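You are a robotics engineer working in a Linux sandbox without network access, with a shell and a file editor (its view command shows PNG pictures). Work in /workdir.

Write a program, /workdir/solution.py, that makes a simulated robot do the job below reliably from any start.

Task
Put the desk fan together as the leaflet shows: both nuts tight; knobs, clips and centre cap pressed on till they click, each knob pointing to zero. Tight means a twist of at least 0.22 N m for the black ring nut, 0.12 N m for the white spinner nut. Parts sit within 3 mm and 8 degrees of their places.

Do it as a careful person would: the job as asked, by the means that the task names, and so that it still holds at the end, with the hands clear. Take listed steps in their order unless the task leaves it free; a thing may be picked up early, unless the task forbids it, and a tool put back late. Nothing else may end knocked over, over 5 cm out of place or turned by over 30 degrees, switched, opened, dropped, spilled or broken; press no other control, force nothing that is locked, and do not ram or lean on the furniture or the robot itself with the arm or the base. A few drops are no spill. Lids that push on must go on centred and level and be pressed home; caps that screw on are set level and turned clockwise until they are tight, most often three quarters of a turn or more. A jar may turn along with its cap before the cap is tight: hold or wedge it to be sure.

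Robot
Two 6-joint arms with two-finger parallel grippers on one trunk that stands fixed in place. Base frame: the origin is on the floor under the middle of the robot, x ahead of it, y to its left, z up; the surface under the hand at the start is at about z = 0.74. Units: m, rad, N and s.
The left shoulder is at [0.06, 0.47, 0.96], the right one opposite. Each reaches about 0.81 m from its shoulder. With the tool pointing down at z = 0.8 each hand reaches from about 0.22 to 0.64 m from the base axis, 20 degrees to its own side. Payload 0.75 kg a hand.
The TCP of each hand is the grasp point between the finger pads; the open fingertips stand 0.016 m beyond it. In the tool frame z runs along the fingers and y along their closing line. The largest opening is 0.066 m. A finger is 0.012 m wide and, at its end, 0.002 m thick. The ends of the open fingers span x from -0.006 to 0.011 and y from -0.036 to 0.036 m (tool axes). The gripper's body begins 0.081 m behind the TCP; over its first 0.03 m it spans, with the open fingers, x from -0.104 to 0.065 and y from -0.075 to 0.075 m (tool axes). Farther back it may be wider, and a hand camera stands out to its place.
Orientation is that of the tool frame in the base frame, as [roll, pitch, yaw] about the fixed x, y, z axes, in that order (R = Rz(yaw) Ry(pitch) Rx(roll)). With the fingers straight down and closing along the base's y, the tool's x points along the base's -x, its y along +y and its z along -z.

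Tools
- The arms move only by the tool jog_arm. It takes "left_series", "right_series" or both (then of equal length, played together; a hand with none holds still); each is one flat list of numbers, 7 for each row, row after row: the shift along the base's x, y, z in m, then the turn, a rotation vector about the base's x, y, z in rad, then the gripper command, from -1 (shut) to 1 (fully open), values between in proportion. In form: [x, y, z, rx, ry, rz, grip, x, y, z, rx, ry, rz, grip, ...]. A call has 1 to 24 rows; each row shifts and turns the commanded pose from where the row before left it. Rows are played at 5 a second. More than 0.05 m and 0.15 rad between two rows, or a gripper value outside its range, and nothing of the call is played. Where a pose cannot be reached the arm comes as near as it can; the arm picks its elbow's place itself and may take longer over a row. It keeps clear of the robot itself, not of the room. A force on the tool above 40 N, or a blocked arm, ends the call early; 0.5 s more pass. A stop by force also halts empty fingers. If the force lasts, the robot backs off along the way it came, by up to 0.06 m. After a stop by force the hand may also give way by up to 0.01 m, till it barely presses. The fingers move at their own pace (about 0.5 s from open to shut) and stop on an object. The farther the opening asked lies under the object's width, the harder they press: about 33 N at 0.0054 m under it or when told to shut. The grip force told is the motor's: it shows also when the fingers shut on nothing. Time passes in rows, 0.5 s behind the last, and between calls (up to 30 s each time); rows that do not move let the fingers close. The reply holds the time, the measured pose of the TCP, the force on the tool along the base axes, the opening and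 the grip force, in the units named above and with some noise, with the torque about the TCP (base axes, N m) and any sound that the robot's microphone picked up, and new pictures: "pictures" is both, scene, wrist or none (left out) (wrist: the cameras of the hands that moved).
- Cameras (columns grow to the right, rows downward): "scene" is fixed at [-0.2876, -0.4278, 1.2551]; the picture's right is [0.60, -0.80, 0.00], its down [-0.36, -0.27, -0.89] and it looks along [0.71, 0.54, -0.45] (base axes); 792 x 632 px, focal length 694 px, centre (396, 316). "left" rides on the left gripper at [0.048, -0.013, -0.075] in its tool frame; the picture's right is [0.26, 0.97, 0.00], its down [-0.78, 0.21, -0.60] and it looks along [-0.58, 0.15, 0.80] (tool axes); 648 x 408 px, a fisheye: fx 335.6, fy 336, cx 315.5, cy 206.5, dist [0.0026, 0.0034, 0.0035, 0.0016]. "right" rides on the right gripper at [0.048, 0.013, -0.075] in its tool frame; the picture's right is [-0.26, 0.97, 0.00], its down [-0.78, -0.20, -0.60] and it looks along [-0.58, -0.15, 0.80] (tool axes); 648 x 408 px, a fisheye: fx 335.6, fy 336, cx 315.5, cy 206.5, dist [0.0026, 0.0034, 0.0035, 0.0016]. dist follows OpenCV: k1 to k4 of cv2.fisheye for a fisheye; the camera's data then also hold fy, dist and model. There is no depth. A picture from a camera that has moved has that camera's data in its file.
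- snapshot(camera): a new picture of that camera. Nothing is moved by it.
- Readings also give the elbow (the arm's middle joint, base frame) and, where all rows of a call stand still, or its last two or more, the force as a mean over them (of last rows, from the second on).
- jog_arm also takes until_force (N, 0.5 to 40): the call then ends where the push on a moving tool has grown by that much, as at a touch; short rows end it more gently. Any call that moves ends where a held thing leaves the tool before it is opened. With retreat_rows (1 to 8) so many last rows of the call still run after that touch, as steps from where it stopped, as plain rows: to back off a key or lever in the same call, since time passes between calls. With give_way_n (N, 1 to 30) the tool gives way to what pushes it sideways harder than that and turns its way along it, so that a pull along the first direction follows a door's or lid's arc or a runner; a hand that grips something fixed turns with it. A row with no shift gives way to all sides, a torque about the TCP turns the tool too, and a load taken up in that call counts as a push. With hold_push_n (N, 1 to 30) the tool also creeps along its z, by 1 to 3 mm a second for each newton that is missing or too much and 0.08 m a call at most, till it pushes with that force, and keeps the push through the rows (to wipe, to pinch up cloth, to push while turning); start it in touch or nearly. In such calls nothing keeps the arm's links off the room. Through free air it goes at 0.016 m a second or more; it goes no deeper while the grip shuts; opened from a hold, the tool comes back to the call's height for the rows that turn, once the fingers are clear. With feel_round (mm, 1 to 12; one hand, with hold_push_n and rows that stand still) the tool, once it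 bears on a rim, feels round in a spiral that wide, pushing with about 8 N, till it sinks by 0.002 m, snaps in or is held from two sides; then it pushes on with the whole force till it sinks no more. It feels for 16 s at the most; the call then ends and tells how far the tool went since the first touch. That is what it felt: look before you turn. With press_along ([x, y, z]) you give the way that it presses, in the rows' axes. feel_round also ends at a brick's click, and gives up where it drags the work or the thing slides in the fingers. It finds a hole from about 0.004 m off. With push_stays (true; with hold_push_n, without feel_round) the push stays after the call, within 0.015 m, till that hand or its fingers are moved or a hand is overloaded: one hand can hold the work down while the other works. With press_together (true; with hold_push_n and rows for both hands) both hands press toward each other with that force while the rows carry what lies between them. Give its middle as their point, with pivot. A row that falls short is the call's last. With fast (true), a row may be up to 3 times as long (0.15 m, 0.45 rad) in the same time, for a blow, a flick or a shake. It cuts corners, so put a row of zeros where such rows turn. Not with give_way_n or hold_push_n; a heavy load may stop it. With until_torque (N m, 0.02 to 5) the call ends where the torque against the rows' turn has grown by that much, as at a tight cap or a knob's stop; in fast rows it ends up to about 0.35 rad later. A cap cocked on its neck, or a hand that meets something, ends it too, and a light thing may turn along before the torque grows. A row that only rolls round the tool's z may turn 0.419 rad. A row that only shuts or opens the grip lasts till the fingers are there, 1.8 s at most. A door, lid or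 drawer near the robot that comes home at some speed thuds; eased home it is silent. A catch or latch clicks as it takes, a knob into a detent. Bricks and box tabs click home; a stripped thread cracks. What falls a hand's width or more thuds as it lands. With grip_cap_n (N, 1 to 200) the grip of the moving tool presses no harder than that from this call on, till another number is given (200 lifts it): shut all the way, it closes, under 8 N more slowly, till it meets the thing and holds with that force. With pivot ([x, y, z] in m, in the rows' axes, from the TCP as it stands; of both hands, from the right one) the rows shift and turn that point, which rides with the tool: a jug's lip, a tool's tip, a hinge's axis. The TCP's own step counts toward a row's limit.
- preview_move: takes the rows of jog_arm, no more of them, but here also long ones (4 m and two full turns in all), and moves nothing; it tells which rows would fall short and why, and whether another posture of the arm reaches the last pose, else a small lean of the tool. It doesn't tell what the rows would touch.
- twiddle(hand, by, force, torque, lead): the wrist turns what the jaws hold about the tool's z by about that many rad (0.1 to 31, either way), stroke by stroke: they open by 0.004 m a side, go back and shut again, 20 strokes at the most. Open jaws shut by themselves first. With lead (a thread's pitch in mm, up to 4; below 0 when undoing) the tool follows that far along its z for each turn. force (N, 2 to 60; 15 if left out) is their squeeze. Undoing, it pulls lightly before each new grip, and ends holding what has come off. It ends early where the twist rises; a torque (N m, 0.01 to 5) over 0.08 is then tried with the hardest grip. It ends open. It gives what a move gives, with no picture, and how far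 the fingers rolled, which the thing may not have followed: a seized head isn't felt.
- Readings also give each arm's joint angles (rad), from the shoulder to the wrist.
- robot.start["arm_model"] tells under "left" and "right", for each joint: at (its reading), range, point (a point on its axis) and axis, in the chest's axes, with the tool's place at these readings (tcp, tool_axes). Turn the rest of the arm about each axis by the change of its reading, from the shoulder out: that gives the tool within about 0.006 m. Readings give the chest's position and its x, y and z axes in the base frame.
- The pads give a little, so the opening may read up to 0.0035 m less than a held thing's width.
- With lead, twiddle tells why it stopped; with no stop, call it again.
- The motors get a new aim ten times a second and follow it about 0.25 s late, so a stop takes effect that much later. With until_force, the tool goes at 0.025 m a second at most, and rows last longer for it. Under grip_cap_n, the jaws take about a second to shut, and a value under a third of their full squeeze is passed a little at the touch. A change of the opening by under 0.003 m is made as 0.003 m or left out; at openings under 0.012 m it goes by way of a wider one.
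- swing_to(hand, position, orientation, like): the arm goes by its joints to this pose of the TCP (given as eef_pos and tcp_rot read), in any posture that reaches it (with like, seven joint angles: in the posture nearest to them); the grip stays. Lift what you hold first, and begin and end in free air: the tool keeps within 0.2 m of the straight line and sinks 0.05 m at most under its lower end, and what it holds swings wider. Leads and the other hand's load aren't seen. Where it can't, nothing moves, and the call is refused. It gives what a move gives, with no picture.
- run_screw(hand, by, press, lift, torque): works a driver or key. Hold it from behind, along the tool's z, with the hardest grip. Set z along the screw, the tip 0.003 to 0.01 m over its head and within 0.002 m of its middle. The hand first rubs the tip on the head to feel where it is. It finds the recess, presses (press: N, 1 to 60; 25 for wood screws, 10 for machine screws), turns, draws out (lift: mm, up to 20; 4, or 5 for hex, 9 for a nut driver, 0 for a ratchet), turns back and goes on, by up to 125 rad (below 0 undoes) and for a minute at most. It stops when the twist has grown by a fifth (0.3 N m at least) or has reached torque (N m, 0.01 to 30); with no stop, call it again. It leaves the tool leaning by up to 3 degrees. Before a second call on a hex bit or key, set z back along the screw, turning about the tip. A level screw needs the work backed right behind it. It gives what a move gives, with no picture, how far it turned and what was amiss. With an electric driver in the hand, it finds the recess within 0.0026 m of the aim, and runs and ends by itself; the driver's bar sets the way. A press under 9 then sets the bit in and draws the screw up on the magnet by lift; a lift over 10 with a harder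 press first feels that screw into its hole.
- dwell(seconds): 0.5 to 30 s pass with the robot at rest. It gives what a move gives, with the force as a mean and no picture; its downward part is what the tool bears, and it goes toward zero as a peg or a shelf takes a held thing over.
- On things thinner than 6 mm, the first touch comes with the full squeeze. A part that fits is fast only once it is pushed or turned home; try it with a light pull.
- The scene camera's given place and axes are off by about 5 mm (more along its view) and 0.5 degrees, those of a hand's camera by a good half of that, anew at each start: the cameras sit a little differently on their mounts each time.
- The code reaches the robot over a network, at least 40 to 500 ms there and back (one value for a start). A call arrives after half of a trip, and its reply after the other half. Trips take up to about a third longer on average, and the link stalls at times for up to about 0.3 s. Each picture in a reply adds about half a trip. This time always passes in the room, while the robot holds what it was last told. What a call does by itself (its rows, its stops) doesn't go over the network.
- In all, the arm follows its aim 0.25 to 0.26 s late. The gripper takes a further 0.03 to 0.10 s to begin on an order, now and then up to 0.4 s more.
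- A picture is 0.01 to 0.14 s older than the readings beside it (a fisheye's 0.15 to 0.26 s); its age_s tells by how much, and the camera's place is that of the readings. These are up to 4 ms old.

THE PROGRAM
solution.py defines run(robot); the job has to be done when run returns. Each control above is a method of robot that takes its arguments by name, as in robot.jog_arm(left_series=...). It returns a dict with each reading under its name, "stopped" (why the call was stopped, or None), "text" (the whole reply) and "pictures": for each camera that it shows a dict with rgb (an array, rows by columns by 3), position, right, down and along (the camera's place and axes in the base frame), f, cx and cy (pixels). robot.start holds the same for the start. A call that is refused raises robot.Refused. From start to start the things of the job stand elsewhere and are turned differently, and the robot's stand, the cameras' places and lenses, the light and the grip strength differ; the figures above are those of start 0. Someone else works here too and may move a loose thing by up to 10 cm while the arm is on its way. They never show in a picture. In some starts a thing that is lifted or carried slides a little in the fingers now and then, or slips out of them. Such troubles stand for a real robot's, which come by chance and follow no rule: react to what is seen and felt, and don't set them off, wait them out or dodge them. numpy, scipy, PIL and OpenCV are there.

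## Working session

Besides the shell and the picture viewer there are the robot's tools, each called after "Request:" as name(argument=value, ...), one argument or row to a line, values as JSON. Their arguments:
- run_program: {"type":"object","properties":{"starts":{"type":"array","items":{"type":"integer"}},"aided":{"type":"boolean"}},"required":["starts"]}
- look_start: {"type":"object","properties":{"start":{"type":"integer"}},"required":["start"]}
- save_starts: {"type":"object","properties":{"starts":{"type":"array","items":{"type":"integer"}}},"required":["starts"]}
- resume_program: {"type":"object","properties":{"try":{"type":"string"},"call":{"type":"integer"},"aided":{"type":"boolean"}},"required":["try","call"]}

Start 0 reads:
time_s: 0.0
left_eef_pos: [0.3594, 0.2128, 1.0377]
left_tcp_rot: [3.131, -0.012, 3.14]
left_contact_force: [-0.5, -0.8, 0.5]
left_torque: [-0.02, -0.03, 0.0]
left_finger_gap: 0.0659
left_gripper_force: 0.0
left_joint angles: [0.71, 0.131, 0.0, 1.482, 0.0, 1.546, 0.707]
left_elbow: [0.1341, 0.4058, 1.25]
right_eef_pos: [0.2617, -0.1216, 1.0904]
right_tcp_rot: [-3.128, -0.009, -3.138]
right_contact_force: [-0.5, 0.4, -0.5]
right_torque: [0.05, -0.04, 0.0]
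right_finger_gap: 0.0659
right_gripper_force: 0.1
right_joint angles: [1.045, 0.169, 0.0, 1.253, 0.002, 1.737, 1.04]
right_elbow: [0.115, -0.376, 1.2459]
chest position: [0.0001, -0.0, 0.9602]
chest axes: [[1.0, 0.0, 0.0], [0.0, 1.0, 0.0], [0.0, 0.0, 1.0]]
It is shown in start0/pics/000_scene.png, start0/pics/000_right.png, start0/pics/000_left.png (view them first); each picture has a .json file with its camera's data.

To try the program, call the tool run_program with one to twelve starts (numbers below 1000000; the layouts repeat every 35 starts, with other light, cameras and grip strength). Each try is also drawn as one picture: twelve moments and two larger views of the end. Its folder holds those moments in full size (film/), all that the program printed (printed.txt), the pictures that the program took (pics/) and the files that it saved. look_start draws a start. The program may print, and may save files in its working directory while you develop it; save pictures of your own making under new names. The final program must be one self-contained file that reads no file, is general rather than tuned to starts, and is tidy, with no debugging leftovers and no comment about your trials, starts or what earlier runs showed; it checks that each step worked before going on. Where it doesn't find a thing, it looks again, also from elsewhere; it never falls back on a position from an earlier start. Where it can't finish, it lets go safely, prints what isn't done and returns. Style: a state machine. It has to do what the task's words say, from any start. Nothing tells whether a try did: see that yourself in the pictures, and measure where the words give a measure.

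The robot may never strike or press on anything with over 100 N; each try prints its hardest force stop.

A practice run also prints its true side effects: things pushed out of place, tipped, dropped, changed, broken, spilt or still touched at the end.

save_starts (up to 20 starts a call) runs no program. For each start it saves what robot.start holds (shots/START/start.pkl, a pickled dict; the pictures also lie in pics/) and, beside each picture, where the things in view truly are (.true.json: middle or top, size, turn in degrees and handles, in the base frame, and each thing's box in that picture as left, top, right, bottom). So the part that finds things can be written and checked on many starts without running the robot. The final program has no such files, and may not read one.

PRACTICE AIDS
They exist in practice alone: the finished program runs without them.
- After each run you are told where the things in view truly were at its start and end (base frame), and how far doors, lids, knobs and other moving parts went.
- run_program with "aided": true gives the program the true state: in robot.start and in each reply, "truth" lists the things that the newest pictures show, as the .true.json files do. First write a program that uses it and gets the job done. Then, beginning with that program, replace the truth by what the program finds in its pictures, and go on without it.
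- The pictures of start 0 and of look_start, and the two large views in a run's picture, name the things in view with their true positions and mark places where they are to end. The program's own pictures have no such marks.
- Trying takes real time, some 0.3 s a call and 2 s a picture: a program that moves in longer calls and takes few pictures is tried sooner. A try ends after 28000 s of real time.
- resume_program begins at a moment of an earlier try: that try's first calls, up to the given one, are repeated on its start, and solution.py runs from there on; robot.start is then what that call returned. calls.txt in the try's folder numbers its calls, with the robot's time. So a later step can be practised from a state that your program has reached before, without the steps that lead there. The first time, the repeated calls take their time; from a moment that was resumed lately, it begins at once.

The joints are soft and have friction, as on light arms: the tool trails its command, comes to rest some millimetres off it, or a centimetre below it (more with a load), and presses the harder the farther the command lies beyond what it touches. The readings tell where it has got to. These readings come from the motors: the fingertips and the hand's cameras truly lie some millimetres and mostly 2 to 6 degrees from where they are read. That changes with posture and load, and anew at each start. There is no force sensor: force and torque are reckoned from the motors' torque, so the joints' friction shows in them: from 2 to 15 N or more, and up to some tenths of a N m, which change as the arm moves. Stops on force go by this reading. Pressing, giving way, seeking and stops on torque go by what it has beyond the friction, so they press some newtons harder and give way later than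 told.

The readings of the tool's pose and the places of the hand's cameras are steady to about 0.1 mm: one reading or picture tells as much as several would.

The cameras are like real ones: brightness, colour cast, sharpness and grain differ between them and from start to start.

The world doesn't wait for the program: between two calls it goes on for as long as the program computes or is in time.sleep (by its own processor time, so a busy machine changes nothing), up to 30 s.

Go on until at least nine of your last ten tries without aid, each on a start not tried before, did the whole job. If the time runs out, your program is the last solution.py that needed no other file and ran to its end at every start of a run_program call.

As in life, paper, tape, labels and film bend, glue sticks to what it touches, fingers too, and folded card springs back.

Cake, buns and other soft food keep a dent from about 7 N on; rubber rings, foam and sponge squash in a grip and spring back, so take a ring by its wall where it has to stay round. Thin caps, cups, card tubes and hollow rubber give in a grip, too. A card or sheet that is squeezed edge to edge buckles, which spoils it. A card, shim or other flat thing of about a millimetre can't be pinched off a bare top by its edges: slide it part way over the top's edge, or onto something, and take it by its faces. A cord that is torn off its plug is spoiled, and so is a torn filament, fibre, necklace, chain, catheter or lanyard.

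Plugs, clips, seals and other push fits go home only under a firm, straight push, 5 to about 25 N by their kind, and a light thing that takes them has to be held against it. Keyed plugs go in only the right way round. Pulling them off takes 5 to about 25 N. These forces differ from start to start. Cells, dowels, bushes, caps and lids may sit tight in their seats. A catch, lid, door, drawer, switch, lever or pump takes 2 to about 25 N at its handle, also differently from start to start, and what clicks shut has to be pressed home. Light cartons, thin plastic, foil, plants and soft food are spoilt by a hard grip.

```bash
cd /workdir; ls -laR . | head -50; cat start0/pics/*.json; nproc; free -g; python3 -c "import cv2, scipy, numpy; print(cv2.__version__, scipy.__version__, numpy.__version__)"; pip list 2>/dev/null
```

```text
.:
total 16
drwxr-xr-x  4 agent agent 4096 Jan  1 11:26 .
drwxr-xr-x 22 root  root  4096 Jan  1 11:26 ..
drwxr-xr-x  2 agent agent 4096 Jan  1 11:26 pics
drwxr-xr-x  3 agent agent 4096 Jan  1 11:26 start0

./pics:
total 8
drwxr-xr-x 2 agent agent 4096 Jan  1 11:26 .
drwxr-xr-x 4 agent agent 4096 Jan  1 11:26 ..

./start0:
total 12
drwxr-xr-x 3 agent agent 4096 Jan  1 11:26 .
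drwxr-xr-x 4 agent agent 4096 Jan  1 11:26 ..
drwxr-xr-x 2 agent agent 4096 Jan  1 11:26 pics

./start0/pics:
total 1528
drwxr-xr-x 2 agent agent   4096 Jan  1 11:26 .
drwxr-xr-x 3 agent agent   4096 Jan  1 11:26 ..
-rw-r--r-- 1 agent agent    271 Jan  1  1970 000_left.json
-rw-r--r-- 1 agent agent 361023 Jan  1  1970 000_left.png
-rw-r--r-- 1 agent agent    276 Jan  1  1970 000_right.json
-rw-r--r-- 1 agent agent 415165 Jan  1  1970 000_right.png
-rw-r--r-- 1 agent agent    197 Jan  1  1970 000_scene.json
-rw-r--r-- 1 agent agent 759604 Jan  1  1970 000_scene.png
{"position": [0.3117, 0.1979, 1.1111], "right": [-0.2551, 0.9668, 0.0129], "down": [0.7833, 0.1988, 0.5891], "along": [0.567, 0.1604, -0.808], "f": 335.6, "cx": 315.5, "cy": 206.5, "fy": 336.0, "dist": [0.0026, 0.0034, 0.0035, 0.0016], "model": "fisheye", "age_s": 0.206}{"position": [0.2137, -0.1085, 1.1648], "right": [0.2519, 0.9676, -0.0163], "down": [0.7824, -0.1937, 0.5919], "along": [0.5697, -0.1618, -0.8058], "f": 335.6, "cx": 315.5, "cy": 206.5, "fy": 336.0, "dist": [0.0026, 0.0034, 0.0035, 0.0016], "model": "fisheye", "age_s": 0.217}{"position": [-0.2876, -0.4278, 1.2551], "right": [0.6011, -0.7992, 0.0], "down": [-0.3589, -0.27, -0.8935], "along": [0.714, 0.5371, -0.4491], "f": 693.8, "cx": 396.0, "cy": 316.0, "age_s": 0.114}2
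               total        used        free      shared  buff/cache   available
Mem:               3           0           3           0           0           3
Swap:              0           0           0
4.12.0 1.16.1 2.3.5
```

View /workdir/start0/pics/000_scene.png

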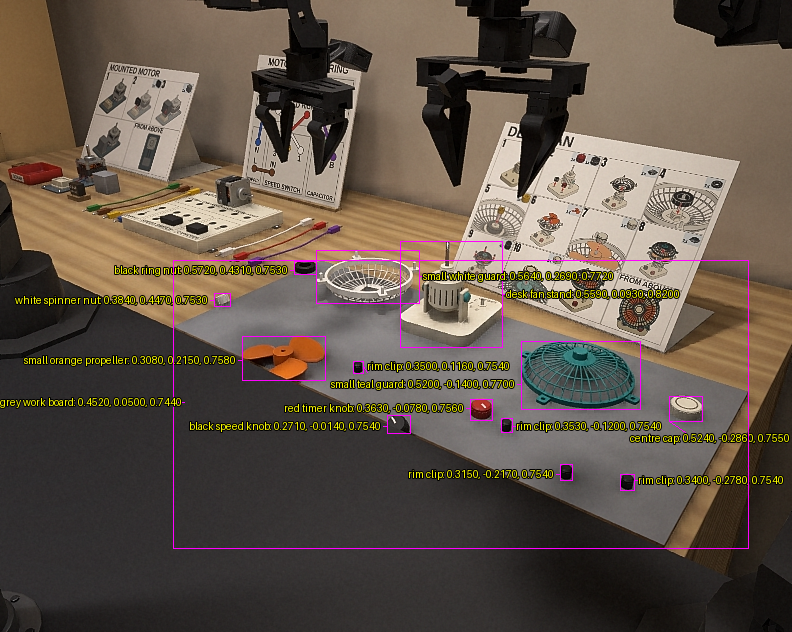

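View /workdir/start0/pics/000_right.png

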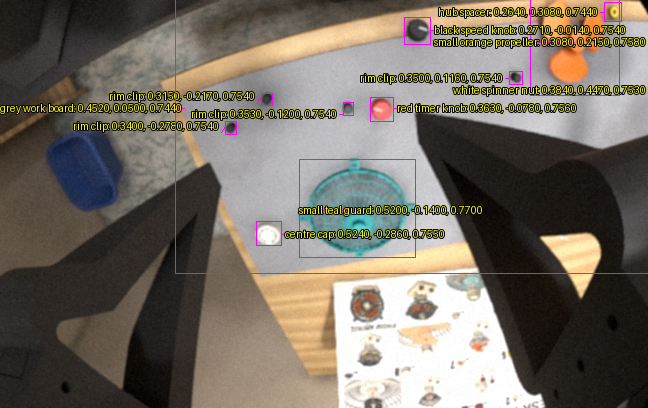

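View /workdir/start0/pics/000_left.png

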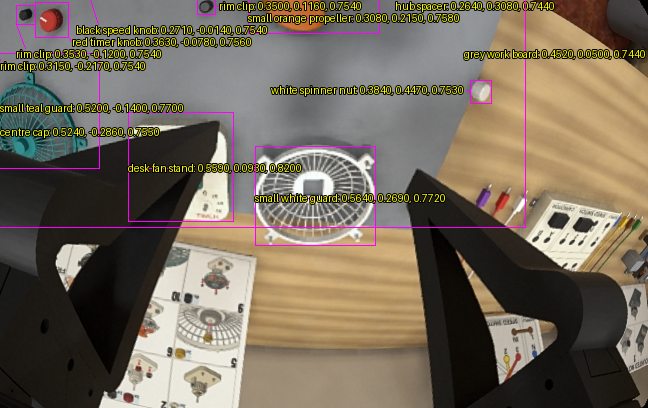

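Request:
save_starts(
  starts=[0,1,2,3,4,5,6,7,8,9,10,11,12,13,14,15,16,17,18,19],
)

```text
shots/0: start.pkl, pics/000_scene.true.json, pics/000_right.true.json, pics/000_left.true.json
shots/1: start.pkl, pics/000_scene.true.json, pics/000_right.true.json, pics/000_left.true.json
shots/2: start.pkl, pics/000_scene.true.json, pics/000_right.true.json, pics/000_left.true.json
shots/3: start.pkl, pics/000_scene.true.json, pics/000_right.true.json, pics/000_left.true.json
shots/4: start.pkl, pics/000_scene.true.json, pics/000_right.true.json, pics/000_left.true.json
shots/5: start.pkl, pics/000_scene.true.json, pics/000_right.true.json, pics/000_left.true.json
shots/6: start.pkl, pics/000_scene.true.json, pics/000_right.true.json, pics/000_left.true.json
shots/7: start.pkl, pics/000_scene.true.json, pics/000_right.true.json, pics/000_left.true.json
shots/8: start.pkl, pics/000_scene.true.json, pics/000_right.true.json, pics/000_left.true.json
shots/9: start.pkl, pics/000_scene.true.json, pics/000_right.true.json, pics/000_left.true.json
shots/10: start.pkl, pics/000_scene.true.json, pics/000_right.true.json, pics/000_left.true.json
shots/11: start.pkl, pics/000_scene.true.json, pics/000_right.true.json, pics/000_left.true.json
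shots/12: start.pkl, pics/000_scene.true.json, pics/000_right.true.json, pics/000_left.true.json
shots/13: start.pkl, pics/000_scene.true.json, pics/000_right.true.json, pics/000_left.true.json
shots/14: start.pkl, pics/000_scene.true.json, pics/000_right.true.json, pics/000_left.true.json
shots/15: start.pkl, pics/000_scene.true.json, pics/000_right.true.json, pics/000_left.true.json
shots/16: start.pkl, pics/000_scene.true.json, pics/000_right.true.json, pics/000_left.true.json
shots/17: start.pkl, pics/000_scene.true.json, pics/000_right.true.json, pics/000_left.true.json
shots/18: start.pkl, pics/000_scene.true.json, pics/000_right.true.json, pics/000_left.true.json
shots/19: start.pkl, pics/000_scene.true.json, pics/000_right.true.json, pics/000_left.true.json
```

Request:
look_start(
  start=1,
)

```text
time_s: 0.0
left_eef_pos: [0.346, 0.0655, 0.9987]
left_tcp_rot: [3.129, -0.011, 3.138]
left_contact_force: [-0.9, -0.4, -0.1]
left_torque: [0.03, 0.04, 0.0]
left_finger_gap: 0.066
left_gripper_force: 0.0
left_joint angles: [0.955, 0.511, 0.0, 1.04, 0.002, 1.607, 0.949]
left_elbow: [0.175, 0.308, 1.1922]
right_eef_pos: [0.3686, -0.1949, 1.0177]
right_tcp_rot: [-3.131, -0.012, -3.138]
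right_contact_force: [-0.3, -0.2, -0.2]
right_torque: [0.04, 0.03, 0.03]
right_finger_gap: 0.066
right_gripper_force: 0.0
right_joint angles: [0.728, 0.199, 0.0, 1.456, 0.0, 1.504, 0.724]
right_elbow: [0.148, -0.3921, 1.2421]
chest position: [0.0, 0.0001, 0.9599]
chest axes: [[1.0, 0.0, 0.0], [0.0, 1.0, 0.0], [0.0, 0.0, 1.0]]
pictures: runs/002_start1/pics/000_scene.png, runs/002_start1/pics/000_right.png, runs/002_start1/pics/000_left.png
```

Request:
save_starts(
  starts=[20,21,22,23,24,25,26,27,28,29,30,31,32,33,34],
)

```text
shots/20: start.pkl, pics/000_scene.true.json, pics/000_right.true.json, pics/000_left.true.json
shots/21: start.pkl, pics/000_scene.true.json, pics/000_right.true.json, pics/000_left.true.json
shots/22: start.pkl, pics/000_scene.true.json, pics/000_right.true.json, pics/000_left.true.json
shots/23: start.pkl, pics/000_scene.true.json, pics/000_right.true.json, pics/000_left.true.json
shots/24: start.pkl, pics/000_scene.true.json, pics/000_right.true.json, pics/000_left.true.json
shots/25: start.pkl, pics/000_scene.true.json, pics/000_right.true.json, pics/000_left.true.json
shots/26: start.pkl, pics/000_scene.true.json, pics/000_right.true.json, pics/000_left.true.json
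shots/27: start.pkl, pics/000_scene.true.json, pics/000_right.true.json, pics/000_left.true.json
shots/28: start.pkl, pics/000_scene.true.json, pics/000_right.true.json, pics/000_left.true.json
shots/29: start.pkl, pics/000_scene.true.json, pics/000_right.true.json, pics/000_left.true.json
shots/30: start.pkl, pics/000_scene.true.json, pics/000_right.true.json, pics/000_left.true.json
shots/31: start.pkl, pics/000_scene.true.json, pics/000_right.true.json, pics/000_left.true.json
shots/32: start.pkl, pics/000_scene.true.json, pics/000_right.true.json, pics/000_left.true.json
shots/33: start.pkl, pics/000_scene.true.json, pics/000_right.true.json, pics/000_left.true.json
shots/34: start.pkl, pics/000_scene.true.json, pics/000_right.true.json, pics/000_left.true.json
```

```bash
cd /workdir; ls shots/0 shots/0/pics; cat shots/0/pics/000_scene.true.json; echo; python3 -c "
import pickle
d=pickle.load(open('shots/0/start.pkl','rb'))
for k,v in d.items():
    if k=='pictures':
        for c,p in v.items(): print(c,{a:(b if a!='rgb' else b.shape) for a,b in p.items()})
    else: print(k,':',v)
"
```

```text
shots/0:
pics
start.pkl

shots/0/pics:
000_left.json
000_left.png
000_left.true.json
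000_right.json
000_right.png
000_right.true.json
000_scene.json
000_scene.png
000_scene.true.json
{"time_s": 0.0, "things": [{"name": "desk fan stand", "centre": [0.559, 0.093, 0.82], "size": [0.124, 0.144, 0.144], "yaw": 94.0, "tilt": 0, "foot_top_z": [0.748, 0.892], "box": [400, 241, 502, 347]}, {"name": "small white guard", "centre": [0.564, 0.269, 0.772], "size": [0.153, 0.153, 0.049], "yaw": -80.0, "tilt": 0, "foot_top_z": [0.748, 0.797], "box": [316, 250, 419, 303]}, {"name": "hub spacer", "centre": [0.264, 0.308, 0.744], "size": [0.016, 0.016, 0.009], "yaw": -96.0, "tilt": 0, "foot_top_z": [0.74, 0.749]}, {"name": "small orange propeller", "centre": [0.308, 0.215, 0.758], "size": [0.113, 0.119, 0.02], "yaw": -14.0, "tilt": 0, "foot_top_z": [0.748, 0.768], "box": [242, 336, 325, 380]}, {"name": "small teal guard", "centre": [0.52, -0.14, 0.77], "size": [0.153, 0.153, 0.044], "yaw": 37.0, "tilt": 0, "foot_top_z": [0.748, 0.792], "box": [521, 341, 640, 409]}, {"name": "black speed knob", "centre": [0.271, -0.014, 0.754], "size": [0.026, 0.026, 0.016], "yaw": -34.0, "tilt": 31, "foot_top_z": [0.738, 0.769], "box": [387, 415, 410, 433]}, {"name": "red timer knob", "centre": [0.363, -0.078, 0.756], "size": [0.026, 0.026, 0.016], "yaw": 149.0, "tilt": 0, "foot_top_z": [0.748, 0.764], "box": [470, 399, 492, 420]}, {"name": "black ring nut", "centre": [0.572, 0.431, 0.753], "size": [0.04, 0.04, 0.011], "yaw": -153.0, "tilt": 0, "foot_top_z": [0.748, 0.759], "box": [294, 261, 316, 274]}, {"name": "white spinner nut", "centre": [0.384, 0.447, 0.753], "size": [0.024, 0.024, 0.015], "yaw": -122.0, "tilt": 30, "foot_top_z": [0.738, 0.767], "box": [214, 293, 230, 306]}, {"name": "rim clip", "centre": [0.35, 0.116, 0.754], "size": [0.013, 0.013, 0.013], "yaw": 167.0, "tilt": 0, "foot_top_z":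 [0.748, 0.761], "box": [353, 361, 363, 373]}, {"name": "rim clip", "centre": [0.353, -0.12, 0.754], "size": [0.013, 0.013, 0.013], "yaw": -46.0, "tilt": 0, "foot_top_z": [0.748, 0.761], "box": [501, 418, 512, 432]}, {"name": "rim clip", "centre": [0.315, -0.217, 0.754], "size": [0.013, 0.013, 0.013], "yaw": -144.0, "tilt": 0, "foot_top_z": [0.748, 0.761], "box": [560, 464, 572, 480]}, {"name": "rim clip", "centre": [0.34, -0.278, 0.754], "size": [0.013, 0.013, 0.013], "yaw": 25.0, "tilt": 0, "foot_top_z": [0.748, 0.761], "box": [620, 474, 634, 490]}, {"name": "centre cap", "centre": [0.524, -0.286, 0.755], "size": [0.038, 0.038, 0.014], "yaw": 4.0, "tilt": 0, "foot_top_z": [0.748, 0.762], "box": [669, 396, 702, 421]}, {"name": "grey work board", "centre": [0.452, 0.05, 0.744], "size": [0.78, 0.35, 0.008], "yaw": -90.0, "tilt": 0, "foot_top_z": [0.74, 0.748], "box": [173, 260, 748, 548]}]}
stopped : None
text : time_s: 0.0
left_eef_pos: [0.3594, 0.2128, 1.0377]
left_tcp_rot: [3.131, -0.012, 3.14]
left_contact_force: [-0.5, -0.8, 0.5]
left_torque: [-0.02, -0.03, 0.0]
left_finger_gap: 0.0659
left_gripper_force: 0.0
left_joint angles: [0.71, 0.131, 0.0, 1.482, 0.0, 1.546, 0.707]
left_elbow: [0.1341, 0.4058, 1.25]
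right_eef_pos: [0.2617, -0.1216, 1.0904]
right_tcp_rot: [-3.128, -0.009, -3.138]
right_contact_force: [-0.5, 0.4, -0.5]
right_torque: [0.05, -0.04, 0.0]
right_finger_gap: 0.0659
right_gripper_force: 0.1
right_joint angles: [1.045, 0.169, 0.0, 1.253, 0.002, 1.737, 1.04]
right_elbow: [0.115, -0.376, 1.2459]
chest position: [0.0001, -0.0, 0.9602]
chest axes: [[1.0, 0.0, 0.0], [0.0, 1.0, 0.0], [0.0, 0.0, 1.0]]
time_s : 0.0
left_eef_pos : [0.3594, 0.2128, 1.0377]
left_tcp_rot : [3.131, -0.012, 3.14]
left_contact_force : [-0.5, -0.8, 0.5]
left_torque : [-0.02, -0.03, 0.0]
left_finger_gap : 0.0659
left_gripper_force : 0.0
left_joint angles : [0.71, 0.131, 0.0, 1.482, 0.0, 1.546, 0.707]
left_elbow : [0.1341, 0.4058, 1.25]
right_eef_pos : [0.2617, -0.1216, 1.0904]
right_tcp_rot : [-3.128, -0.009, -3.138]
right_contact_force : [-0.5, 0.4, -0.5]
right_torque : [0.05, -0.04, 0.0]
right_finger_gap : 0.0659
right_gripper_force : 0.1
right_joint angles : [1.045, 0.169, 0.0, 1.253, 0.002, 1.737, 1.04]
right_elbow : [0.115, -0.376, 1.2459]
chest position : [0.0001, -0.0, 0.9602]
chest axes : [[1.0, 0.0, 0.0], [0.0, 1.0, 0.0], [0.0, 0.0, 1.0]]
scene {'position': array([-0.2876, -0.4278,  1.2551]), 'right': array([ 0.6011, -0.7992,  0.    ]), 'down': array([-0.3589, -0.27  , -0.8935]), 'along': array([ 0.714 ,  0.5371, -0.4491]), 'f': 693.8, 'cx': 396.0, 'cy': 316.0, 'age_s': 0.114, 'rgb': (632, 792, 3)}
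right {'position': array([ 0.2137, -0.1085,  1.1648]), 'right': array([ 0.2519,  0.9676, -0.0163]), 'down': array([ 0.7824, -0.1937,  0.5919]), 'along': array([ 0.5697, -0.1618, -0.8058]), 'f': 335.6, 'cx': 315.5, 'cy': 206.5, 'fy': 336.0, 'dist': array([0.0026, 0.0034, 0.0035, 0.0016]), 'model': 'fisheye', 'age_s': 0.217, 'rgb': (408, 648, 3)}
left {'position': array([0.3117, 0.1979, 1.1111]), 'right': array([-0.2551,  0.9668,  0.0129]), 'down': array([0.7833, 0.1988, 0.5891]), 'along': array([ 0.567 ,  0.1604, -0.808 ]), 'f': 335.6, 'cx': 315.5, 'cy': 206.5, 'fy': 336.0, 'dist': array([0.0026, 0.0034, 0.0035, 0.0016]), 'model': 'fisheye', 'age_s': 0.206, 'rgb': (408, 648, 3)}
arm_model : {'left': {'at': [0.70965, 0.13055, 0.0, 1.48109, 0.00035, 1.54619, 0.70773], 'range': [[-3.05433, 3.05433], [-1.81514, 1.22173], [0.0, 0.0], [0.03491, 3.10669], [-3.05433, 3.05433], [-1.8326, 2.19911], [-3.05433, 3.05433]], 'point': [[0.06, 0.47, -0.0481], [0.06, 0.47, 0.0], [0.06, 0.47, 0.0], [0.1344, 0.4061, 0.2897], [0.286, 0.2759, 0.2816], [0.3618, 0.2108, 0.2775], [0.3605, 0.2118, 0.1728]], 'axis': [[0.0, 0.0, -1.0], [0.6516, 0.7585, 0.0], [0.0, 0.0, 0.0], [0.6516, 0.7585, 0.0], [-0.7579, 0.6511, 0.0407], [0.6516, 0.7585, -0.0003], [0.0124, -0.0102, 0.9999]], 'slides': [False, False, False, False, False, False, False], 'tcp': [0.3594, 0.2128, 0.0778], 'tool_axes': [[-0.9999, 0.0012, 0.0116], [0.0013, 0.9999, 0.0102], [-0.0116, 0.0102, -0.9999]]}, 'right': {'at': [1.0451, 0.16912, 0.0, 1.25297, 0.0014, 1.7366, 1.04057], 'range': [[-3.05433, 3.05433], [-1.81514, 1.22173], [0.0, 0.0], [0.03491, 3.10669], [-3.05433, 3.05433], [-1.8326, 2.19911], [-3.05433, 3.05433]], 'point': [[0.06, -0.47, -0.048], [0.06, -0.47, 0.0], [0.06, -0.47, 0.0], [0.1148, -0.3755, 0.2857], [0.214, -0.2044, 0.3153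], [0.2637, -0.1189, 0.3301], [0.2626, -0.1204, 0.2254]], 'axis': [[0.0, 0.0, 1.0], [-0.865, 0.5018, 0.0], [0.0, 0.0, 0.0], [-0.865, 0.5018, 0.0], [0.4962, 0.8555, 0.1481], [-0.8651, 0.5016, 0.0013], [-0.0098, -0.0143, -0.9999]], 'slides': [False, False, False, False, False, False, False], 'tcp': [0.2618, -0.1217, 0.1304], 'tool_axes': [[-1.0, -0.0039, 0.009], [-0.004, 0.9999, -0.0142], [-0.009, -0.0143, -0.9999]]}}
```

View /workdir/runs/002_start1/pics/000_scene.png

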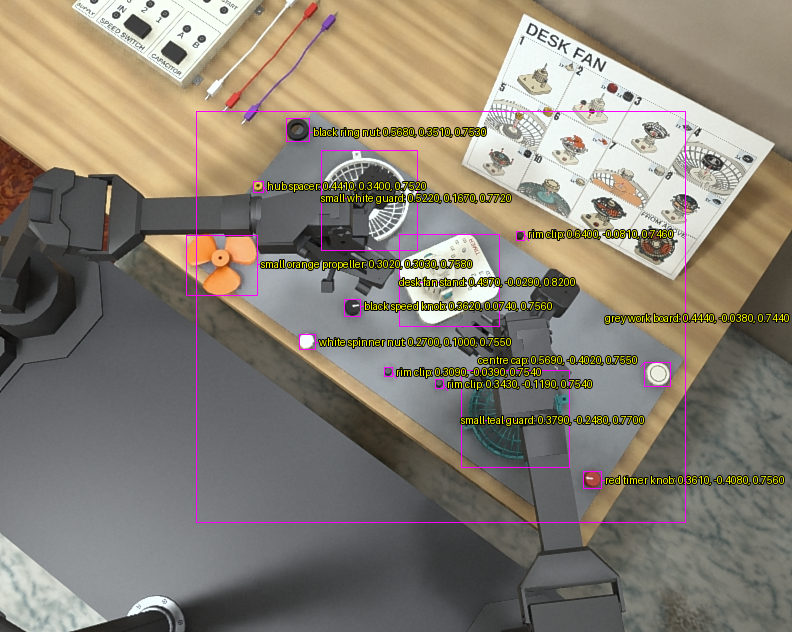

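```bash
cd /workdir; mkdir -p dev view; cat > dev/lay.py <<'E'
import json,glob,pickle,numpy as np
def things(s):
    d={}
    for c in ['scene','left','right']:
        for t in json.load(open(f'shots/{s}/pics/000_{c}.true.json'))['things']:
            d[(t['name'],tuple(t['centre']))]=t
    return list(d.values())
if __name__=='__main__':
  names={}
  for s in range(35):
    for t in things(s): names.setdefault(t['name'],[]).append((s,t))
  for n,l in names.items():
    print('==',n,len(l))
    if n=='rim clip':
        for s in range(35):
            print(s,[ (t['centre'],t['tilt']) for q,t in l if q==s])
    else:
        for s,t in l: print(s,t['centre'],t['size'],t['yaw'],t['tilt'],t['foot_top_z'])
E
python3 dev/lay.py > view/lay.txt; grep -A36 -E "== (desk fan stand|grey work|hub spacer)" view/lay.txt; grep == view/lay.txt
```

```text
== desk fan stand 35
0 [0.559, 0.093, 0.82] [0.124, 0.144, 0.144] 94.0 0 [0.748, 0.892]
1 [0.497, -0.029, 0.82] [0.124, 0.144, 0.144] 61.0 0 [0.748, 0.892]
2 [0.485, -0.15, 0.82] [0.124, 0.144, 0.144] -90.0 0 [0.748, 0.892]
3 [0.483, -0.045, 0.82] [0.124, 0.144, 0.144] -89.0 0 [0.748, 0.892]
4 [0.544, 0.137, 0.82] [0.124, 0.144, 0.144] -18.0 0 [0.748, 0.892]
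5 [0.517, 0.145, 0.82] [0.124, 0.144, 0.144] -90.0 0 [0.748, 0.892]
6 [0.492, -0.049, 0.82] [0.124, 0.144, 0.144] -91.0 0 [0.748, 0.892]
7 [0.389, -0.029, 0.82] [0.124, 0.144, 0.144] -77.0 0 [0.748, 0.892]
8 [0.485, 0.15, 0.82] [0.124, 0.144, 0.144] -90.0 0 [0.748, 0.892]
9 [0.556, -0.02, 0.82] [0.124, 0.144, 0.144] -108.0 0 [0.748, 0.892]
10 [0.55, -0.071, 0.82] [0.124, 0.144, 0.144] -105.0 0 [0.748, 0.892]
11 [0.567, 0.094, 0.82] [0.124, 0.144, 0.144] -110.0 0 [0.748, 0.892]
12 [0.562, 0.071, 0.82] [0.124, 0.144, 0.144] 23.0 0 [0.748, 0.892]
13 [0.485, 0.05, 0.82] [0.124, 0.144, 0.144] -90.0 0 [0.748, 0.892]
14 [0.368, -0.05, 0.82] [0.124, 0.144, 0.144] -99.0 0 [0.748, 0.892]
15 [0.421, 0.072, 0.82] [0.124, 0.144, 0.144] -81.0 0 [0.748, 0.892]
16 [0.383, 0.113, 0.82] [0.124, 0.144, 0.144] -83.0 0 [0.748, 0.892]
17 [0.509, -0.019, 0.82] [0.124, 0.144, 0.144] -137.0 0 [0.748, 0.892]
18 [0.559, -0.06, 0.82] [0.124, 0.144, 0.144] 34.0 0 [0.748, 0.892]
19 [0.496, -0.048, 0.82] [0.124, 0.144, 0.144] 5.0 0 [0.748, 0.892]
20 [0.551, -0.045, 0.82] [0.124, 0.144, 0.144] -63.0 0 [0.748, 0.892]
21 [0.491, -0.052, 0.82] [0.124, 0.144, 0.144] -91.0 0 [0.748, 0.892]
22 [0.563, 0.062, 0.82] [0.124, 0.144, 0.144] 115.0 0 [0.748, 0.892]
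23 [0.533, 0.043, 0.82] [0.124, 0.144, 0.144] -106.0 0 [0.748, 0.892]
24 [0.477, 0.057, 0.82] [0.124, 0.144, 0.144] -90.0 0 [0.748, 0.892]
25 [0.561, 0.038, 0.82] [0.124, 0.144, 0.144] 166.0 0 [0.748, 0.892]
26 [0.523, 0.026, 0.82] [0.124, 0.144, 0.144] -100.0 0 [0.748, 0.892]
27 [0.485, -0.15, 0.82] [0.124, 0.144, 0.144] -90.0 0 [0.748, 0.892]
28 [0.416, -0.005, 0.82] [0.124, 0.144, 0.144] -3.0 0 [0.748, 0.892]
29 [0.559, 0.085, 0.82] [0.124, 0.144, 0.144] -96.0 0 [0.748, 0.892]
30 [0.49, 0.027, 0.82] [0.124, 0.144, 0.144] 101.0 0 [0.748, 0.892]
31 [0.535, -0.01, 0.82] [0.124, 0.144, 0.144] -7.0 0 [0.748, 0.892]
32 [0.561, 0.091, 0.82] [0.124, 0.144, 0.144] -99.0 0 [0.748, 0.892]
33 [0.54, 0.182, 0.82] [0.124, 0.144, 0.144] -90.0 0 [0.748, 0.892]
34 [0.469, 0.156, 0.82] [0.124, 0.144, 0.144] -80.0 0 [0.748, 0.892]
== small white guard 35
--
== hub spacer 34
0 [0.264, 0.308, 0.744] [0.016, 0.016, 0.009] -96.0 0 [0.74, 0.749]
1 [0.441, 0.34, 0.752] [0.016, 0.016, 0.009] -15.0 0 [0.748, 0.757]
2 [0.278, 0.049, 0.752] [0.016, 0.016, 0.009] 96.0 0 [0.748, 0.757]
3 [0.57, 0.073, 0.752] [0.016, 0.016, 0.009] 139.0 0 [0.748, 0.757]
4 [0.401, 0.232, 0.752] [0.016, 0.016, 0.009] -88.0 0 [0.748, 0.757]
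5 [0.395, 0.507, 0.752] [0.016, 0.016, 0.009] -23.0 0 [0.748, 0.757]
6 [0.426, 0.326, 0.752] [0.016, 0.016, 0.009] 75.0 0 [0.748, 0.757]
7 [0.505, -0.031, 0.752] [0.016, 0.016, 0.009] 63.0 0 [0.748, 0.757]
8 [0.284, 0.447, 0.752] [0.016, 0.016, 0.009] -20.0 0 [0.748, 0.757]
9 [0.571, 0.355, 0.744] [0.016, 0.016, 0.009] 66.0 0 [0.74, 0.749]
10 [0.437, 0.27, 0.752] [0.016, 0.016, 0.009] -122.0 0 [0.748, 0.757]
11 [0.481, 0.505, 0.744] [0.016, 0.016, 0.009] 13.0 0 [0.74, 0.749]
12 [0.603, 0.397, 0.752] [0.016, 0.016, 0.009] 158.0 0 [0.748, 0.757]
13 [0.503, 0.415, 0.752] [0.016, 0.016, 0.009] -178.0 0 [0.748, 0.757]
14 [0.442, 0.335, 0.752] [0.016, 0.016, 0.009] 35.0 0 [0.748, 0.757]
15 [0.307, 0.451, 0.744] [0.016, 0.016, 0.009] -92.0 0 [0.74, 0.749]
16 [0.438, 0.352, 0.752] [0.016, 0.016, 0.009] 19.0 0 [0.748, 0.757]
17 [0.62, 0.101, 0.752] [0.016, 0.016, 0.009] 65.0 0 [0.748, 0.757]
18 [0.301, 0.313, 0.752] [0.016, 0.016, 0.009] -94.0 0 [0.748, 0.757]
20 [0.264, 0.066, 0.744] [0.016, 0.016, 0.009] 94.0 0 [0.74, 0.749]
21 [0.453, 0.1, 0.752] [0.016, 0.016, 0.009] -53.0 0 [0.748, 0.757]
22 [0.61, 0.388, 0.752] [0.016, 0.016, 0.009] 89.0 0 [0.748, 0.757]
23 [0.369, 0.111, 0.752] [0.016, 0.016, 0.009] 152.0 0 [0.748, 0.757]
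24 [0.297, 0.185, 0.752] [0.016, 0.016, 0.009] -97.0 0 [0.748, 0.757]
25 [0.62, 0.379, 0.752] [0.016, 0.016, 0.009] 127.0 0 [0.748, 0.757]
26 [0.365, 0.345, 0.752] [0.016, 0.016, 0.009] -58.0 0 [0.748, 0.757]
27 [0.641, 0.086, 0.744] [0.016, 0.016, 0.009] -73.0 0 [0.74, 0.749]
28 [0.448, 0.091, 0.752] [0.016, 0.016, 0.009] 77.0 0 [0.748, 0.757]
29 [0.327, 0.402, 0.752] [0.016, 0.016, 0.009] 39.0 0 [0.748, 0.757]
30 [0.594, 0.156, 0.752] [0.016, 0.016, 0.009] 19.0 0 [0.748, 0.757]
31 [0.329, 0.297, 0.752] [0.016, 0.016, 0.009] -20.0 0 [0.748, 0.757]
32 [0.4, 0.462, 0.747] [0.016, 0.016, 0.009] -3.0 90 [0.737, 0.758]
33 [0.667, 0.537, 0.752] [0.016, 0.016, 0.009] 168.0 0 [0.748, 0.757]
34 [0.602, 0.175, 0.752] [0.016, 0.016, 0.009] 151.0 0 [0.748, 0.757]
== small orange propeller 35
0 [0.308, 0.215, 0.758] [0.113, 0.119, 0.02] -14.0 0 [0.748, 0.768]
--
== grey work board 35
0 [0.452, 0.05, 0.744] [0.78, 0.35, 0.008] -90.0 0 [0.74, 0.748]
1 [0.444, -0.038, 0.744] [0.78, 0.35, 0.008] -90.0 0 [0.74, 0.748]
2 [0.452, -0.15, 0.744] [0.78, 0.35, 0.008] -90.0 0 [0.74, 0.748]
3 [0.45, -0.046, 0.744] [0.78, 0.35, 0.008] -89.0 0 [0.74, 0.748]
4 [0.452, 0.15, 0.744] [0.78, 0.35, 0.008] -90.0 0 [0.74, 0.748]
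5 [0.452, 0.15, 0.744] [0.78, 0.35, 0.008] -90.0 0 [0.74, 0.748]
6 [0.459, -0.049, 0.744] [0.78, 0.35, 0.008] -91.0 0 [0.74, 0.748]
7 [0.447, -0.043, 0.744] [0.78, 0.35, 0.008] -90.0 0 [0.74, 0.748]
8 [0.452, 0.15, 0.744] [0.78, 0.35, 0.008] -90.0 0 [0.74, 0.748]
9 [0.452, -0.05, 0.744] [0.78, 0.35, 0.008] -90.0 0 [0.74, 0.748]
10 [0.453, -0.048, 0.744] [0.78, 0.35, 0.008] -89.0 0 [0.74, 0.748]
11 [0.452, 0.1, 0.744] [0.78, 0.35, 0.008] -90.0 0 [0.74, 0.748]
12 [0.453, 0.07, 0.744] [0.78, 0.35, 0.008] -88.0 0 [0.74, 0.748]
13 [0.452, 0.05, 0.744] [0.78, 0.35, 0.008] -90.0 0 [0.74, 0.748]
14 [0.463, -0.032, 0.744] [0.78, 0.35, 0.008] -90.0 0 [0.74, 0.748]
15 [0.452, 0.05, 0.744] [0.78, 0.35, 0.008] -90.0 0 [0.74, 0.748]
16 [0.452, 0.05, 0.744] [0.78, 0.35, 0.008] -90.0 0 [0.74, 0.748]
17 [0.452, 0.0, 0.744] [0.78, 0.35, 0.008] -90.0 0 [0.74, 0.748]
18 [0.447, -0.053, 0.744] [0.78, 0.35, 0.008] -90.0 0 [0.74, 0.748]
19 [0.451, -0.045, 0.744] [0.78, 0.35, 0.008] -88.0 0 [0.74, 0.748]
20 [0.466, -0.026, 0.744] [0.78, 0.35, 0.008] -91.0 0 [0.74, 0.748]
21 [0.458, -0.052, 0.744] [0.78, 0.35, 0.008] -91.0 0 [0.74, 0.748]
22 [0.452, 0.05, 0.744] [0.78, 0.35, 0.008] -90.0 0 [0.74, 0.748]
23 [0.443, 0.057, 0.744] [0.78, 0.35, 0.008] -90.0 0 [0.74, 0.748]
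24 [0.444, 0.057, 0.744] [0.78, 0.35, 0.008] -90.0 0 [0.74, 0.748]
25 [0.457, 0.047, 0.744] [0.78, 0.35, 0.008] -90.0 0 [0.74, 0.748]
26 [0.455, -0.044, 0.744] [0.78, 0.35, 0.008] -93.0 0 [0.74, 0.748]
27 [0.452, -0.15, 0.744] [0.78, 0.35, 0.008] -90.0 0 [0.74, 0.748]
28 [0.45, 0.005, 0.744] [0.78, 0.35, 0.008] -92.0 0 [0.74, 0.748]
29 [0.452, 0.063, 0.744] [0.78, 0.35, 0.008] -89.0 0 [0.74, 0.748]
30 [0.455, 0.054, 0.744] [0.78, 0.35, 0.008] -91.0 0 [0.74, 0.748]
31 [0.44, -0.043, 0.744] [0.78, 0.35, 0.008] -90.0 0 [0.74, 0.748]
32 [0.456, 0.056, 0.744] [0.78, 0.35, 0.008] -90.0 0 [0.74, 0.748]
33 [0.507, 0.182, 0.744] [0.78, 0.35, 0.008] -90.0 0 [0.74, 0.748]
34 [0.465, 0.119, 0.744] [0.78, 0.35, 0.008] -90.0 0 [0.74, 0.748]
== purple plug 3
== desk fan stand 35
== small white guard 35
== hub spacer 34
== small orange propeller 35
== small teal guard 35
== black speed knob 35
== red timer knob 35
== black ring nut 35
== white spinner nut 35
== rim clip 140
== centre cap 35
== grey work board 35
== purple plug 3
== leaflet 2
```

```bash
cd /workdir; python3 -c "
import pickle,numpy as np,cv2
ims=[]
for s in range(35):
    d=pickle.load(open(f'shots/{s}/start.pkl','rb'))
    p=d['pictures']['scene']
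    print(s,p['position'],p['along'],p['f'],p['rgb'].shape,d['left_eef_pos'],d['right_eef_pos'],d['chest position'],d['pictures']['left']['f'],d['pictures']['left']['rgb'].shape,d['pictures']['right']['f'],d['pictures']['right']['rgb'].shape,d['pictures']['right'].get('model'))
    im=cv2.resize(p['rgb'][:,:,::-1],(495,395),interpolation=cv2.INTER_AREA).copy()
    cv2.putText(im,str(s),(5,25),0,0.9,(0,0,255),2)
    ims.append(im)
ims.append(ims[0]*0)
for k in range(3):
    g=np.vstack([np.hstack(ims[k*12+r*4:k*12+r*4+4]) for r in range(3)])
    cv2.imwrite(f'view/grid{k}.jpg',g)
"
```

```text
0 [-0.2876 -0.4278  1.2551] [ 0.714   0.5371 -0.4491] 693.8 (632, 792, 3) [0.3594, 0.2128, 1.0377] [0.2617, -0.1216, 1.0904] [0.0001, -0.0, 0.9602] 335.6 (408, 648, 3) 335.6 (408, 648, 3) fisheye
1 [ 0.0857 -0.1997  2.1755] [ 0.2092  0.1531 -0.9658] 868.2 (632, 792, 3) [0.346, 0.0655, 0.9987] [0.3686, -0.1949, 1.0177] [0.0, 0.0001, 0.9599] 335.6 (408, 648, 3) 335.6 (408, 648, 3) fisheye
2 [ 0.2089 -0.2261  1.8642] [ 0.2348  0.1177 -0.9649] 702.1 (632, 792, 3) [0.3348, 0.109, 1.0] [0.3221, -0.1437, 1.0118] [-0.0, 0.0, 0.9599] 335.6 (408, 648, 3) 335.6 (408, 648, 3) fisheye
3 [ 0.218  -0.6906  1.5798] [ 0.1851  0.5864 -0.7886] 742.0 (632, 792, 3) [0.2813, 0.0644, 1.0701] [0.3005, -0.1865, 1.0876] [0.0, 0.0, 0.96] 335.6 (408, 648, 3) 335.6 (408, 648, 3) fisheye
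4 [0.1611 1.0172 1.0791] [ 0.2787 -0.9203 -0.2745] 840.3 (632, 792, 3) [0.4499, 0.327, 1.024] [0.3457, -0.0656, 1.0088] [-0.0, 0.0001, 0.9601] 335.6 (408, 648, 3) 335.6 (408, 648, 3) fisheye
5 [ 0.1835 -0.297   2.0964] [ 0.1474  0.3326 -0.9315] 868.2 (632, 792, 3) [0.3333, 0.359, 1.0494] [0.3491, -0.0426, 0.9773] [0.0003, 0.0, 0.96] 335.6 (408, 648, 3) 335.6 (408, 648, 3) fisheye
6 [-0.0597  0.1892  2.1202] [ 0.3322 -0.1177 -0.9358] 868.2 (632, 792, 3) [0.3417, 0.0875, 1.0437] [0.3713, -0.1899, 1.0169] [-0.0001, 0.0001, 0.9599] 335.6 (408, 648, 3) 335.6 (408, 648, 3) fisheye
7 [ 0.1514 -0.783   1.391 ] [ 0.2794  0.7019 -0.6552] 816.8 (632, 792, 3) [0.3402, 0.0935, 1.0289] [0.2932, -0.1975, 1.1029] [-0.0, -0.0001, 0.9599] 335.6 (408, 648, 3) 335.6 (408, 648, 3) fisheye
8 [ 0.2749 -0.6019  1.3925] [ 0.2276  0.752  -0.6186] 725.5 (632, 792, 3) [0.3869, 0.2509, 1.0363] [0.2803, -0.0661, 1.0466] [0.0001, -0.0001, 0.96] 335.6 (408, 648, 3) 335.6 (408, 648, 3) fisheye
9 [0.2089 0.9417 1.7352] [ 0.1381 -0.708  -0.6925] 868.2 (632, 792, 3) [0.3477, 0.0561, 0.9774] [0.3464, -0.2339, 1.081] [-0.0002, -0.0001, 0.9599] 335.6 (408, 648, 3) 335.6 (408, 648, 3) fisheye
10 [ 0.0778 -0.7362  1.3934] [ 0.4407  0.6882 -0.5764] 829.4 (632, 792, 3) [0.3327, 0.1162, 1.0315] [0.2646, -0.116, 1.0782] [-0.0001, 0.0, 0.9602] 335.6 (408, 648, 3) 335.6 (408, 648, 3) fisheye
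11 [0.2545 0.3303 1.8217] [ 0.1016 -0.1919 -0.9761] 681.2 (632, 792, 3) [0.3655, 0.2016, 1.0491] [0.3341, -0.1134, 1.0303] [-0.0001, 0.0001, 0.9599] 335.6 (408, 648, 3) 335.6 (408, 648, 3) fisheye
12 [0.2948 0.8444 1.3692] [ 0.1015 -0.7874 -0.608 ] 676.8 (632, 792, 3) [0.3202, 0.1487, 1.0201] [0.3303, -0.1223, 1.0453] [-0.0, -0.0001, 0.96] 335.6 (408, 648, 3) 335.6 (408, 648, 3) fisheye
13 [ 0.1103 -0.6381  1.3851] [ 0.4236  0.678  -0.6007] 756.4 (632, 792, 3) [0.3735, 0.1859, 1.0024] [0.2608, -0.1234, 1.0951] [-0.0001, 0.0002, 0.96] 335.6 (408, 648, 3) 335.6 (408, 648, 3) fisheye
14 [0.1895 0.1721 1.7997] [ 0.2447 -0.2207 -0.9442] 745.1 (632, 792, 3) [0.3321, 0.1192, 1.027] [0.3682, -0.251, 1.0351] [-0.0, -0.0, 0.96] 335.6 (408, 648, 3) 335.6 (408, 648, 3) fisheye
15 [ 0.1821 -0.8124  1.1673] [ 0.2461  0.9001 -0.3595] 760.7 (632, 792, 3) [0.332, 0.1203, 1.0455] [0.2608, -0.1243, 1.0815] [0.0, -0.0001, 0.9601] 335.6 (408, 648, 3) 335.6 (408, 648, 3) fisheye
16 [0.1885 0.3334 1.7998] [ 0.1922 -0.2536 -0.948 ] 692.4 (632, 792, 3) [0.3317, 0.1209, 1.0339] [0.3246, -0.1382, 1.0624] [-0.0001, -0.0001, 0.96] 335.6 (408, 648, 3) 335.6 (408, 648, 3) fisheye
17 [ 0.0586 -0.843   1.1658] [ 0.4258  0.8469 -0.3186] 868.2 (632, 792, 3) [0.333, 0.1168, 0.9787] [0.3175, -0.1539, 1.0497] [0.0001, 0.0001, 0.96] 335.6 (408, 648, 3) 335.6 (408, 648, 3) fisheye
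18 [ 0.1201 -0.0424  1.7865] [ 0.2618  0.0017 -0.9651] 664.0 (632, 792, 3) [0.349, 0.045, 0.9776] [0.3347, -0.2509, 1.1087] [-0.0, -0.0, 0.96] 335.6 (408, 648, 3) 335.6 (408, 648, 3) fisheye
19 [ 0.3556 -0.8292  1.3985] [ 0.0472  0.7816 -0.6219] 732.7 (632, 792, 3) [0.286, 0.0381, 1.0639] [0.4045, -0.3963, 1.1002] [-0.0001, -0.0001, 0.9601] 335.6 (408, 648, 3) 335.6 (408, 648, 3) fisheye
20 [ 0.2624 -0.7567  1.3652] [ 0.2181  0.725  -0.6534] 813.4 (632, 792, 3) [0.3508, 0.0247, 0.9774] [0.4101, -0.3285, 1.0524] [-0.0, 0.0001, 0.9599] 335.6 (408, 648, 3) 335.6 (408, 648, 3) fisheye
21 [ 0.0476 -0.7399  1.2321] [ 0.4779  0.731  -0.4871] 864.7 (632, 792, 3) [0.3375, 0.1021, 1.0238] [0.3783, -0.2323, 1.0091] [-0.0, 0.0001, 0.96] 335.6 (408, 648, 3) 335.6 (408, 648, 3) fisheye
22 [0.167 0.338 1.812] [ 0.1573 -0.2834 -0.946 ] 678.2 (632, 792, 3) [0.2684, 0.1068, 1.0651] [0.3247, -0.1384, 1.0015] [0.0001, -0.0001, 0.9601] 335.6 (408, 648, 3) 335.6 (408, 648, 3) fisheye
23 [-0.0162  0.1614  2.133 ] [ 0.267  -0.066  -0.9614] 868.2 (632, 792, 3) [0.304, 0.1816, 1.0793] [0.345, -0.0716, 0.9783] [-0.0001, 0.0, 0.96] 335.6 (408, 648, 3) 335.6 (408, 648, 3) fisheye
24 [ 0.3172 -0.7671  1.4022] [ 0.0538  0.7967 -0.602 ] 695.3 (632, 792, 3) [0.3174, 0.156, 1.0248] [0.2665, -0.1107, 1.0728] [-0.0001, 0.0001, 0.96] 335.6 (408, 648, 3) 335.6 (408, 648, 3) fisheye
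25 [0.1786 0.3411 1.8023] [ 0.2239 -0.2877 -0.9312] 717.1 (632, 792, 3) [0.3264, 0.1345, 1.033] [0.3259, -0.1344, 1.0478] [0.0002, -0.0, 0.9601] 335.6 (408, 648, 3) 335.6 (408, 648, 3) fisheye
26 [0.064  0.0366 1.7696] [ 0.3132 -0.0379 -0.9489] 646.3 (632, 792, 3) [0.3821, 0.1673, 0.9788] [0.3331, -0.116, 0.979] [0.0, -0.0, 0.9599] 335.6 (408, 648, 3) 335.6 (408, 648, 3) fisheye
27 [ 0.1276 -0.0219  2.1579] [ 0.2054 -0.051  -0.9774] 868.2 (632, 792, 3) [0.3438, 0.0762, 0.9777] [0.4436, -0.3825, 1.0529] [0.0, -0.0001, 0.96] 335.6 (408, 648, 3) 335.6 (408, 648, 3) fisheye
28 [0.1609 0.7454 1.3883] [ 0.2646 -0.7245 -0.6364] 754.5 (632, 792, 3) [0.314, 0.1618, 1.0835] [0.3767, -0.1782, 0.9796] [-0.0, -0.0, 0.96] 335.6 (408, 648, 3) 335.6 (408, 648, 3) fisheye
29 [0.0852 0.1666 2.1781] [ 0.214  -0.0473 -0.9757] 868.2 (632, 792, 3) [0.2756, 0.0862, 1.0683] [0.2582, -0.1304, 1.1043] [-0.0001, 0.0, 0.96] 335.6 (408, 648, 3) 335.6 (408, 648, 3) fisheye
30 [0.0963 0.1139 2.193 ] [ 0.2043 -0.0911 -0.9747] 868.2 (632, 792, 3) [0.2765, 0.0828, 1.0586] [0.3032, -0.1816, 1.1009] [0.0, 0.0, 0.9599] 335.6 (408, 648, 3) 335.6 (408, 648, 3) fisheye
31 [ 0.061  -0.0684  2.1692] [ 0.2353  0.0182 -0.9718] 868.2 (632, 792, 3) [0.3413, 0.0846, 0.9786] [0.3593, -0.2118, 1.0028] [0.0002, -0.0002, 0.96] 335.6 (408, 648, 3) 335.6 (408, 648, 3) fisheye
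32 [ 0.135  -0.8025  1.1268] [ 0.2951  0.9044 -0.3081] 716.9 (632, 792, 3) [0.3758, 0.1813, 1.0035] [0.3181, -0.1524, 1.0278] [0.0001, -0.0, 0.9599] 335.6 (408, 648, 3) 335.6 (408, 648, 3) fisheye
33 [0.1369 0.0805 2.1752] [ 0.2027  0.0504 -0.9779] 868.2 (632, 792, 3) [0.3, 0.1879, 1.0922] [0.3506, -0.0297, 0.9763] [0.0001, -0.0001, 0.96] 335.6 (408, 648, 3) 335.6 (408, 648, 3) fisheye
34 [0.0253 0.0181 2.0875] [ 0.3376  0.1038 -0.9356] 868.2 (632, 792, 3) [0.3547, 0.2209, 1.0503] [0.3387, -0.0971, 0.9788] [-0.0, -0.0001, 0.96] 335.6 (408, 648, 3) 335.6 (408, 648, 3) fisheye
```

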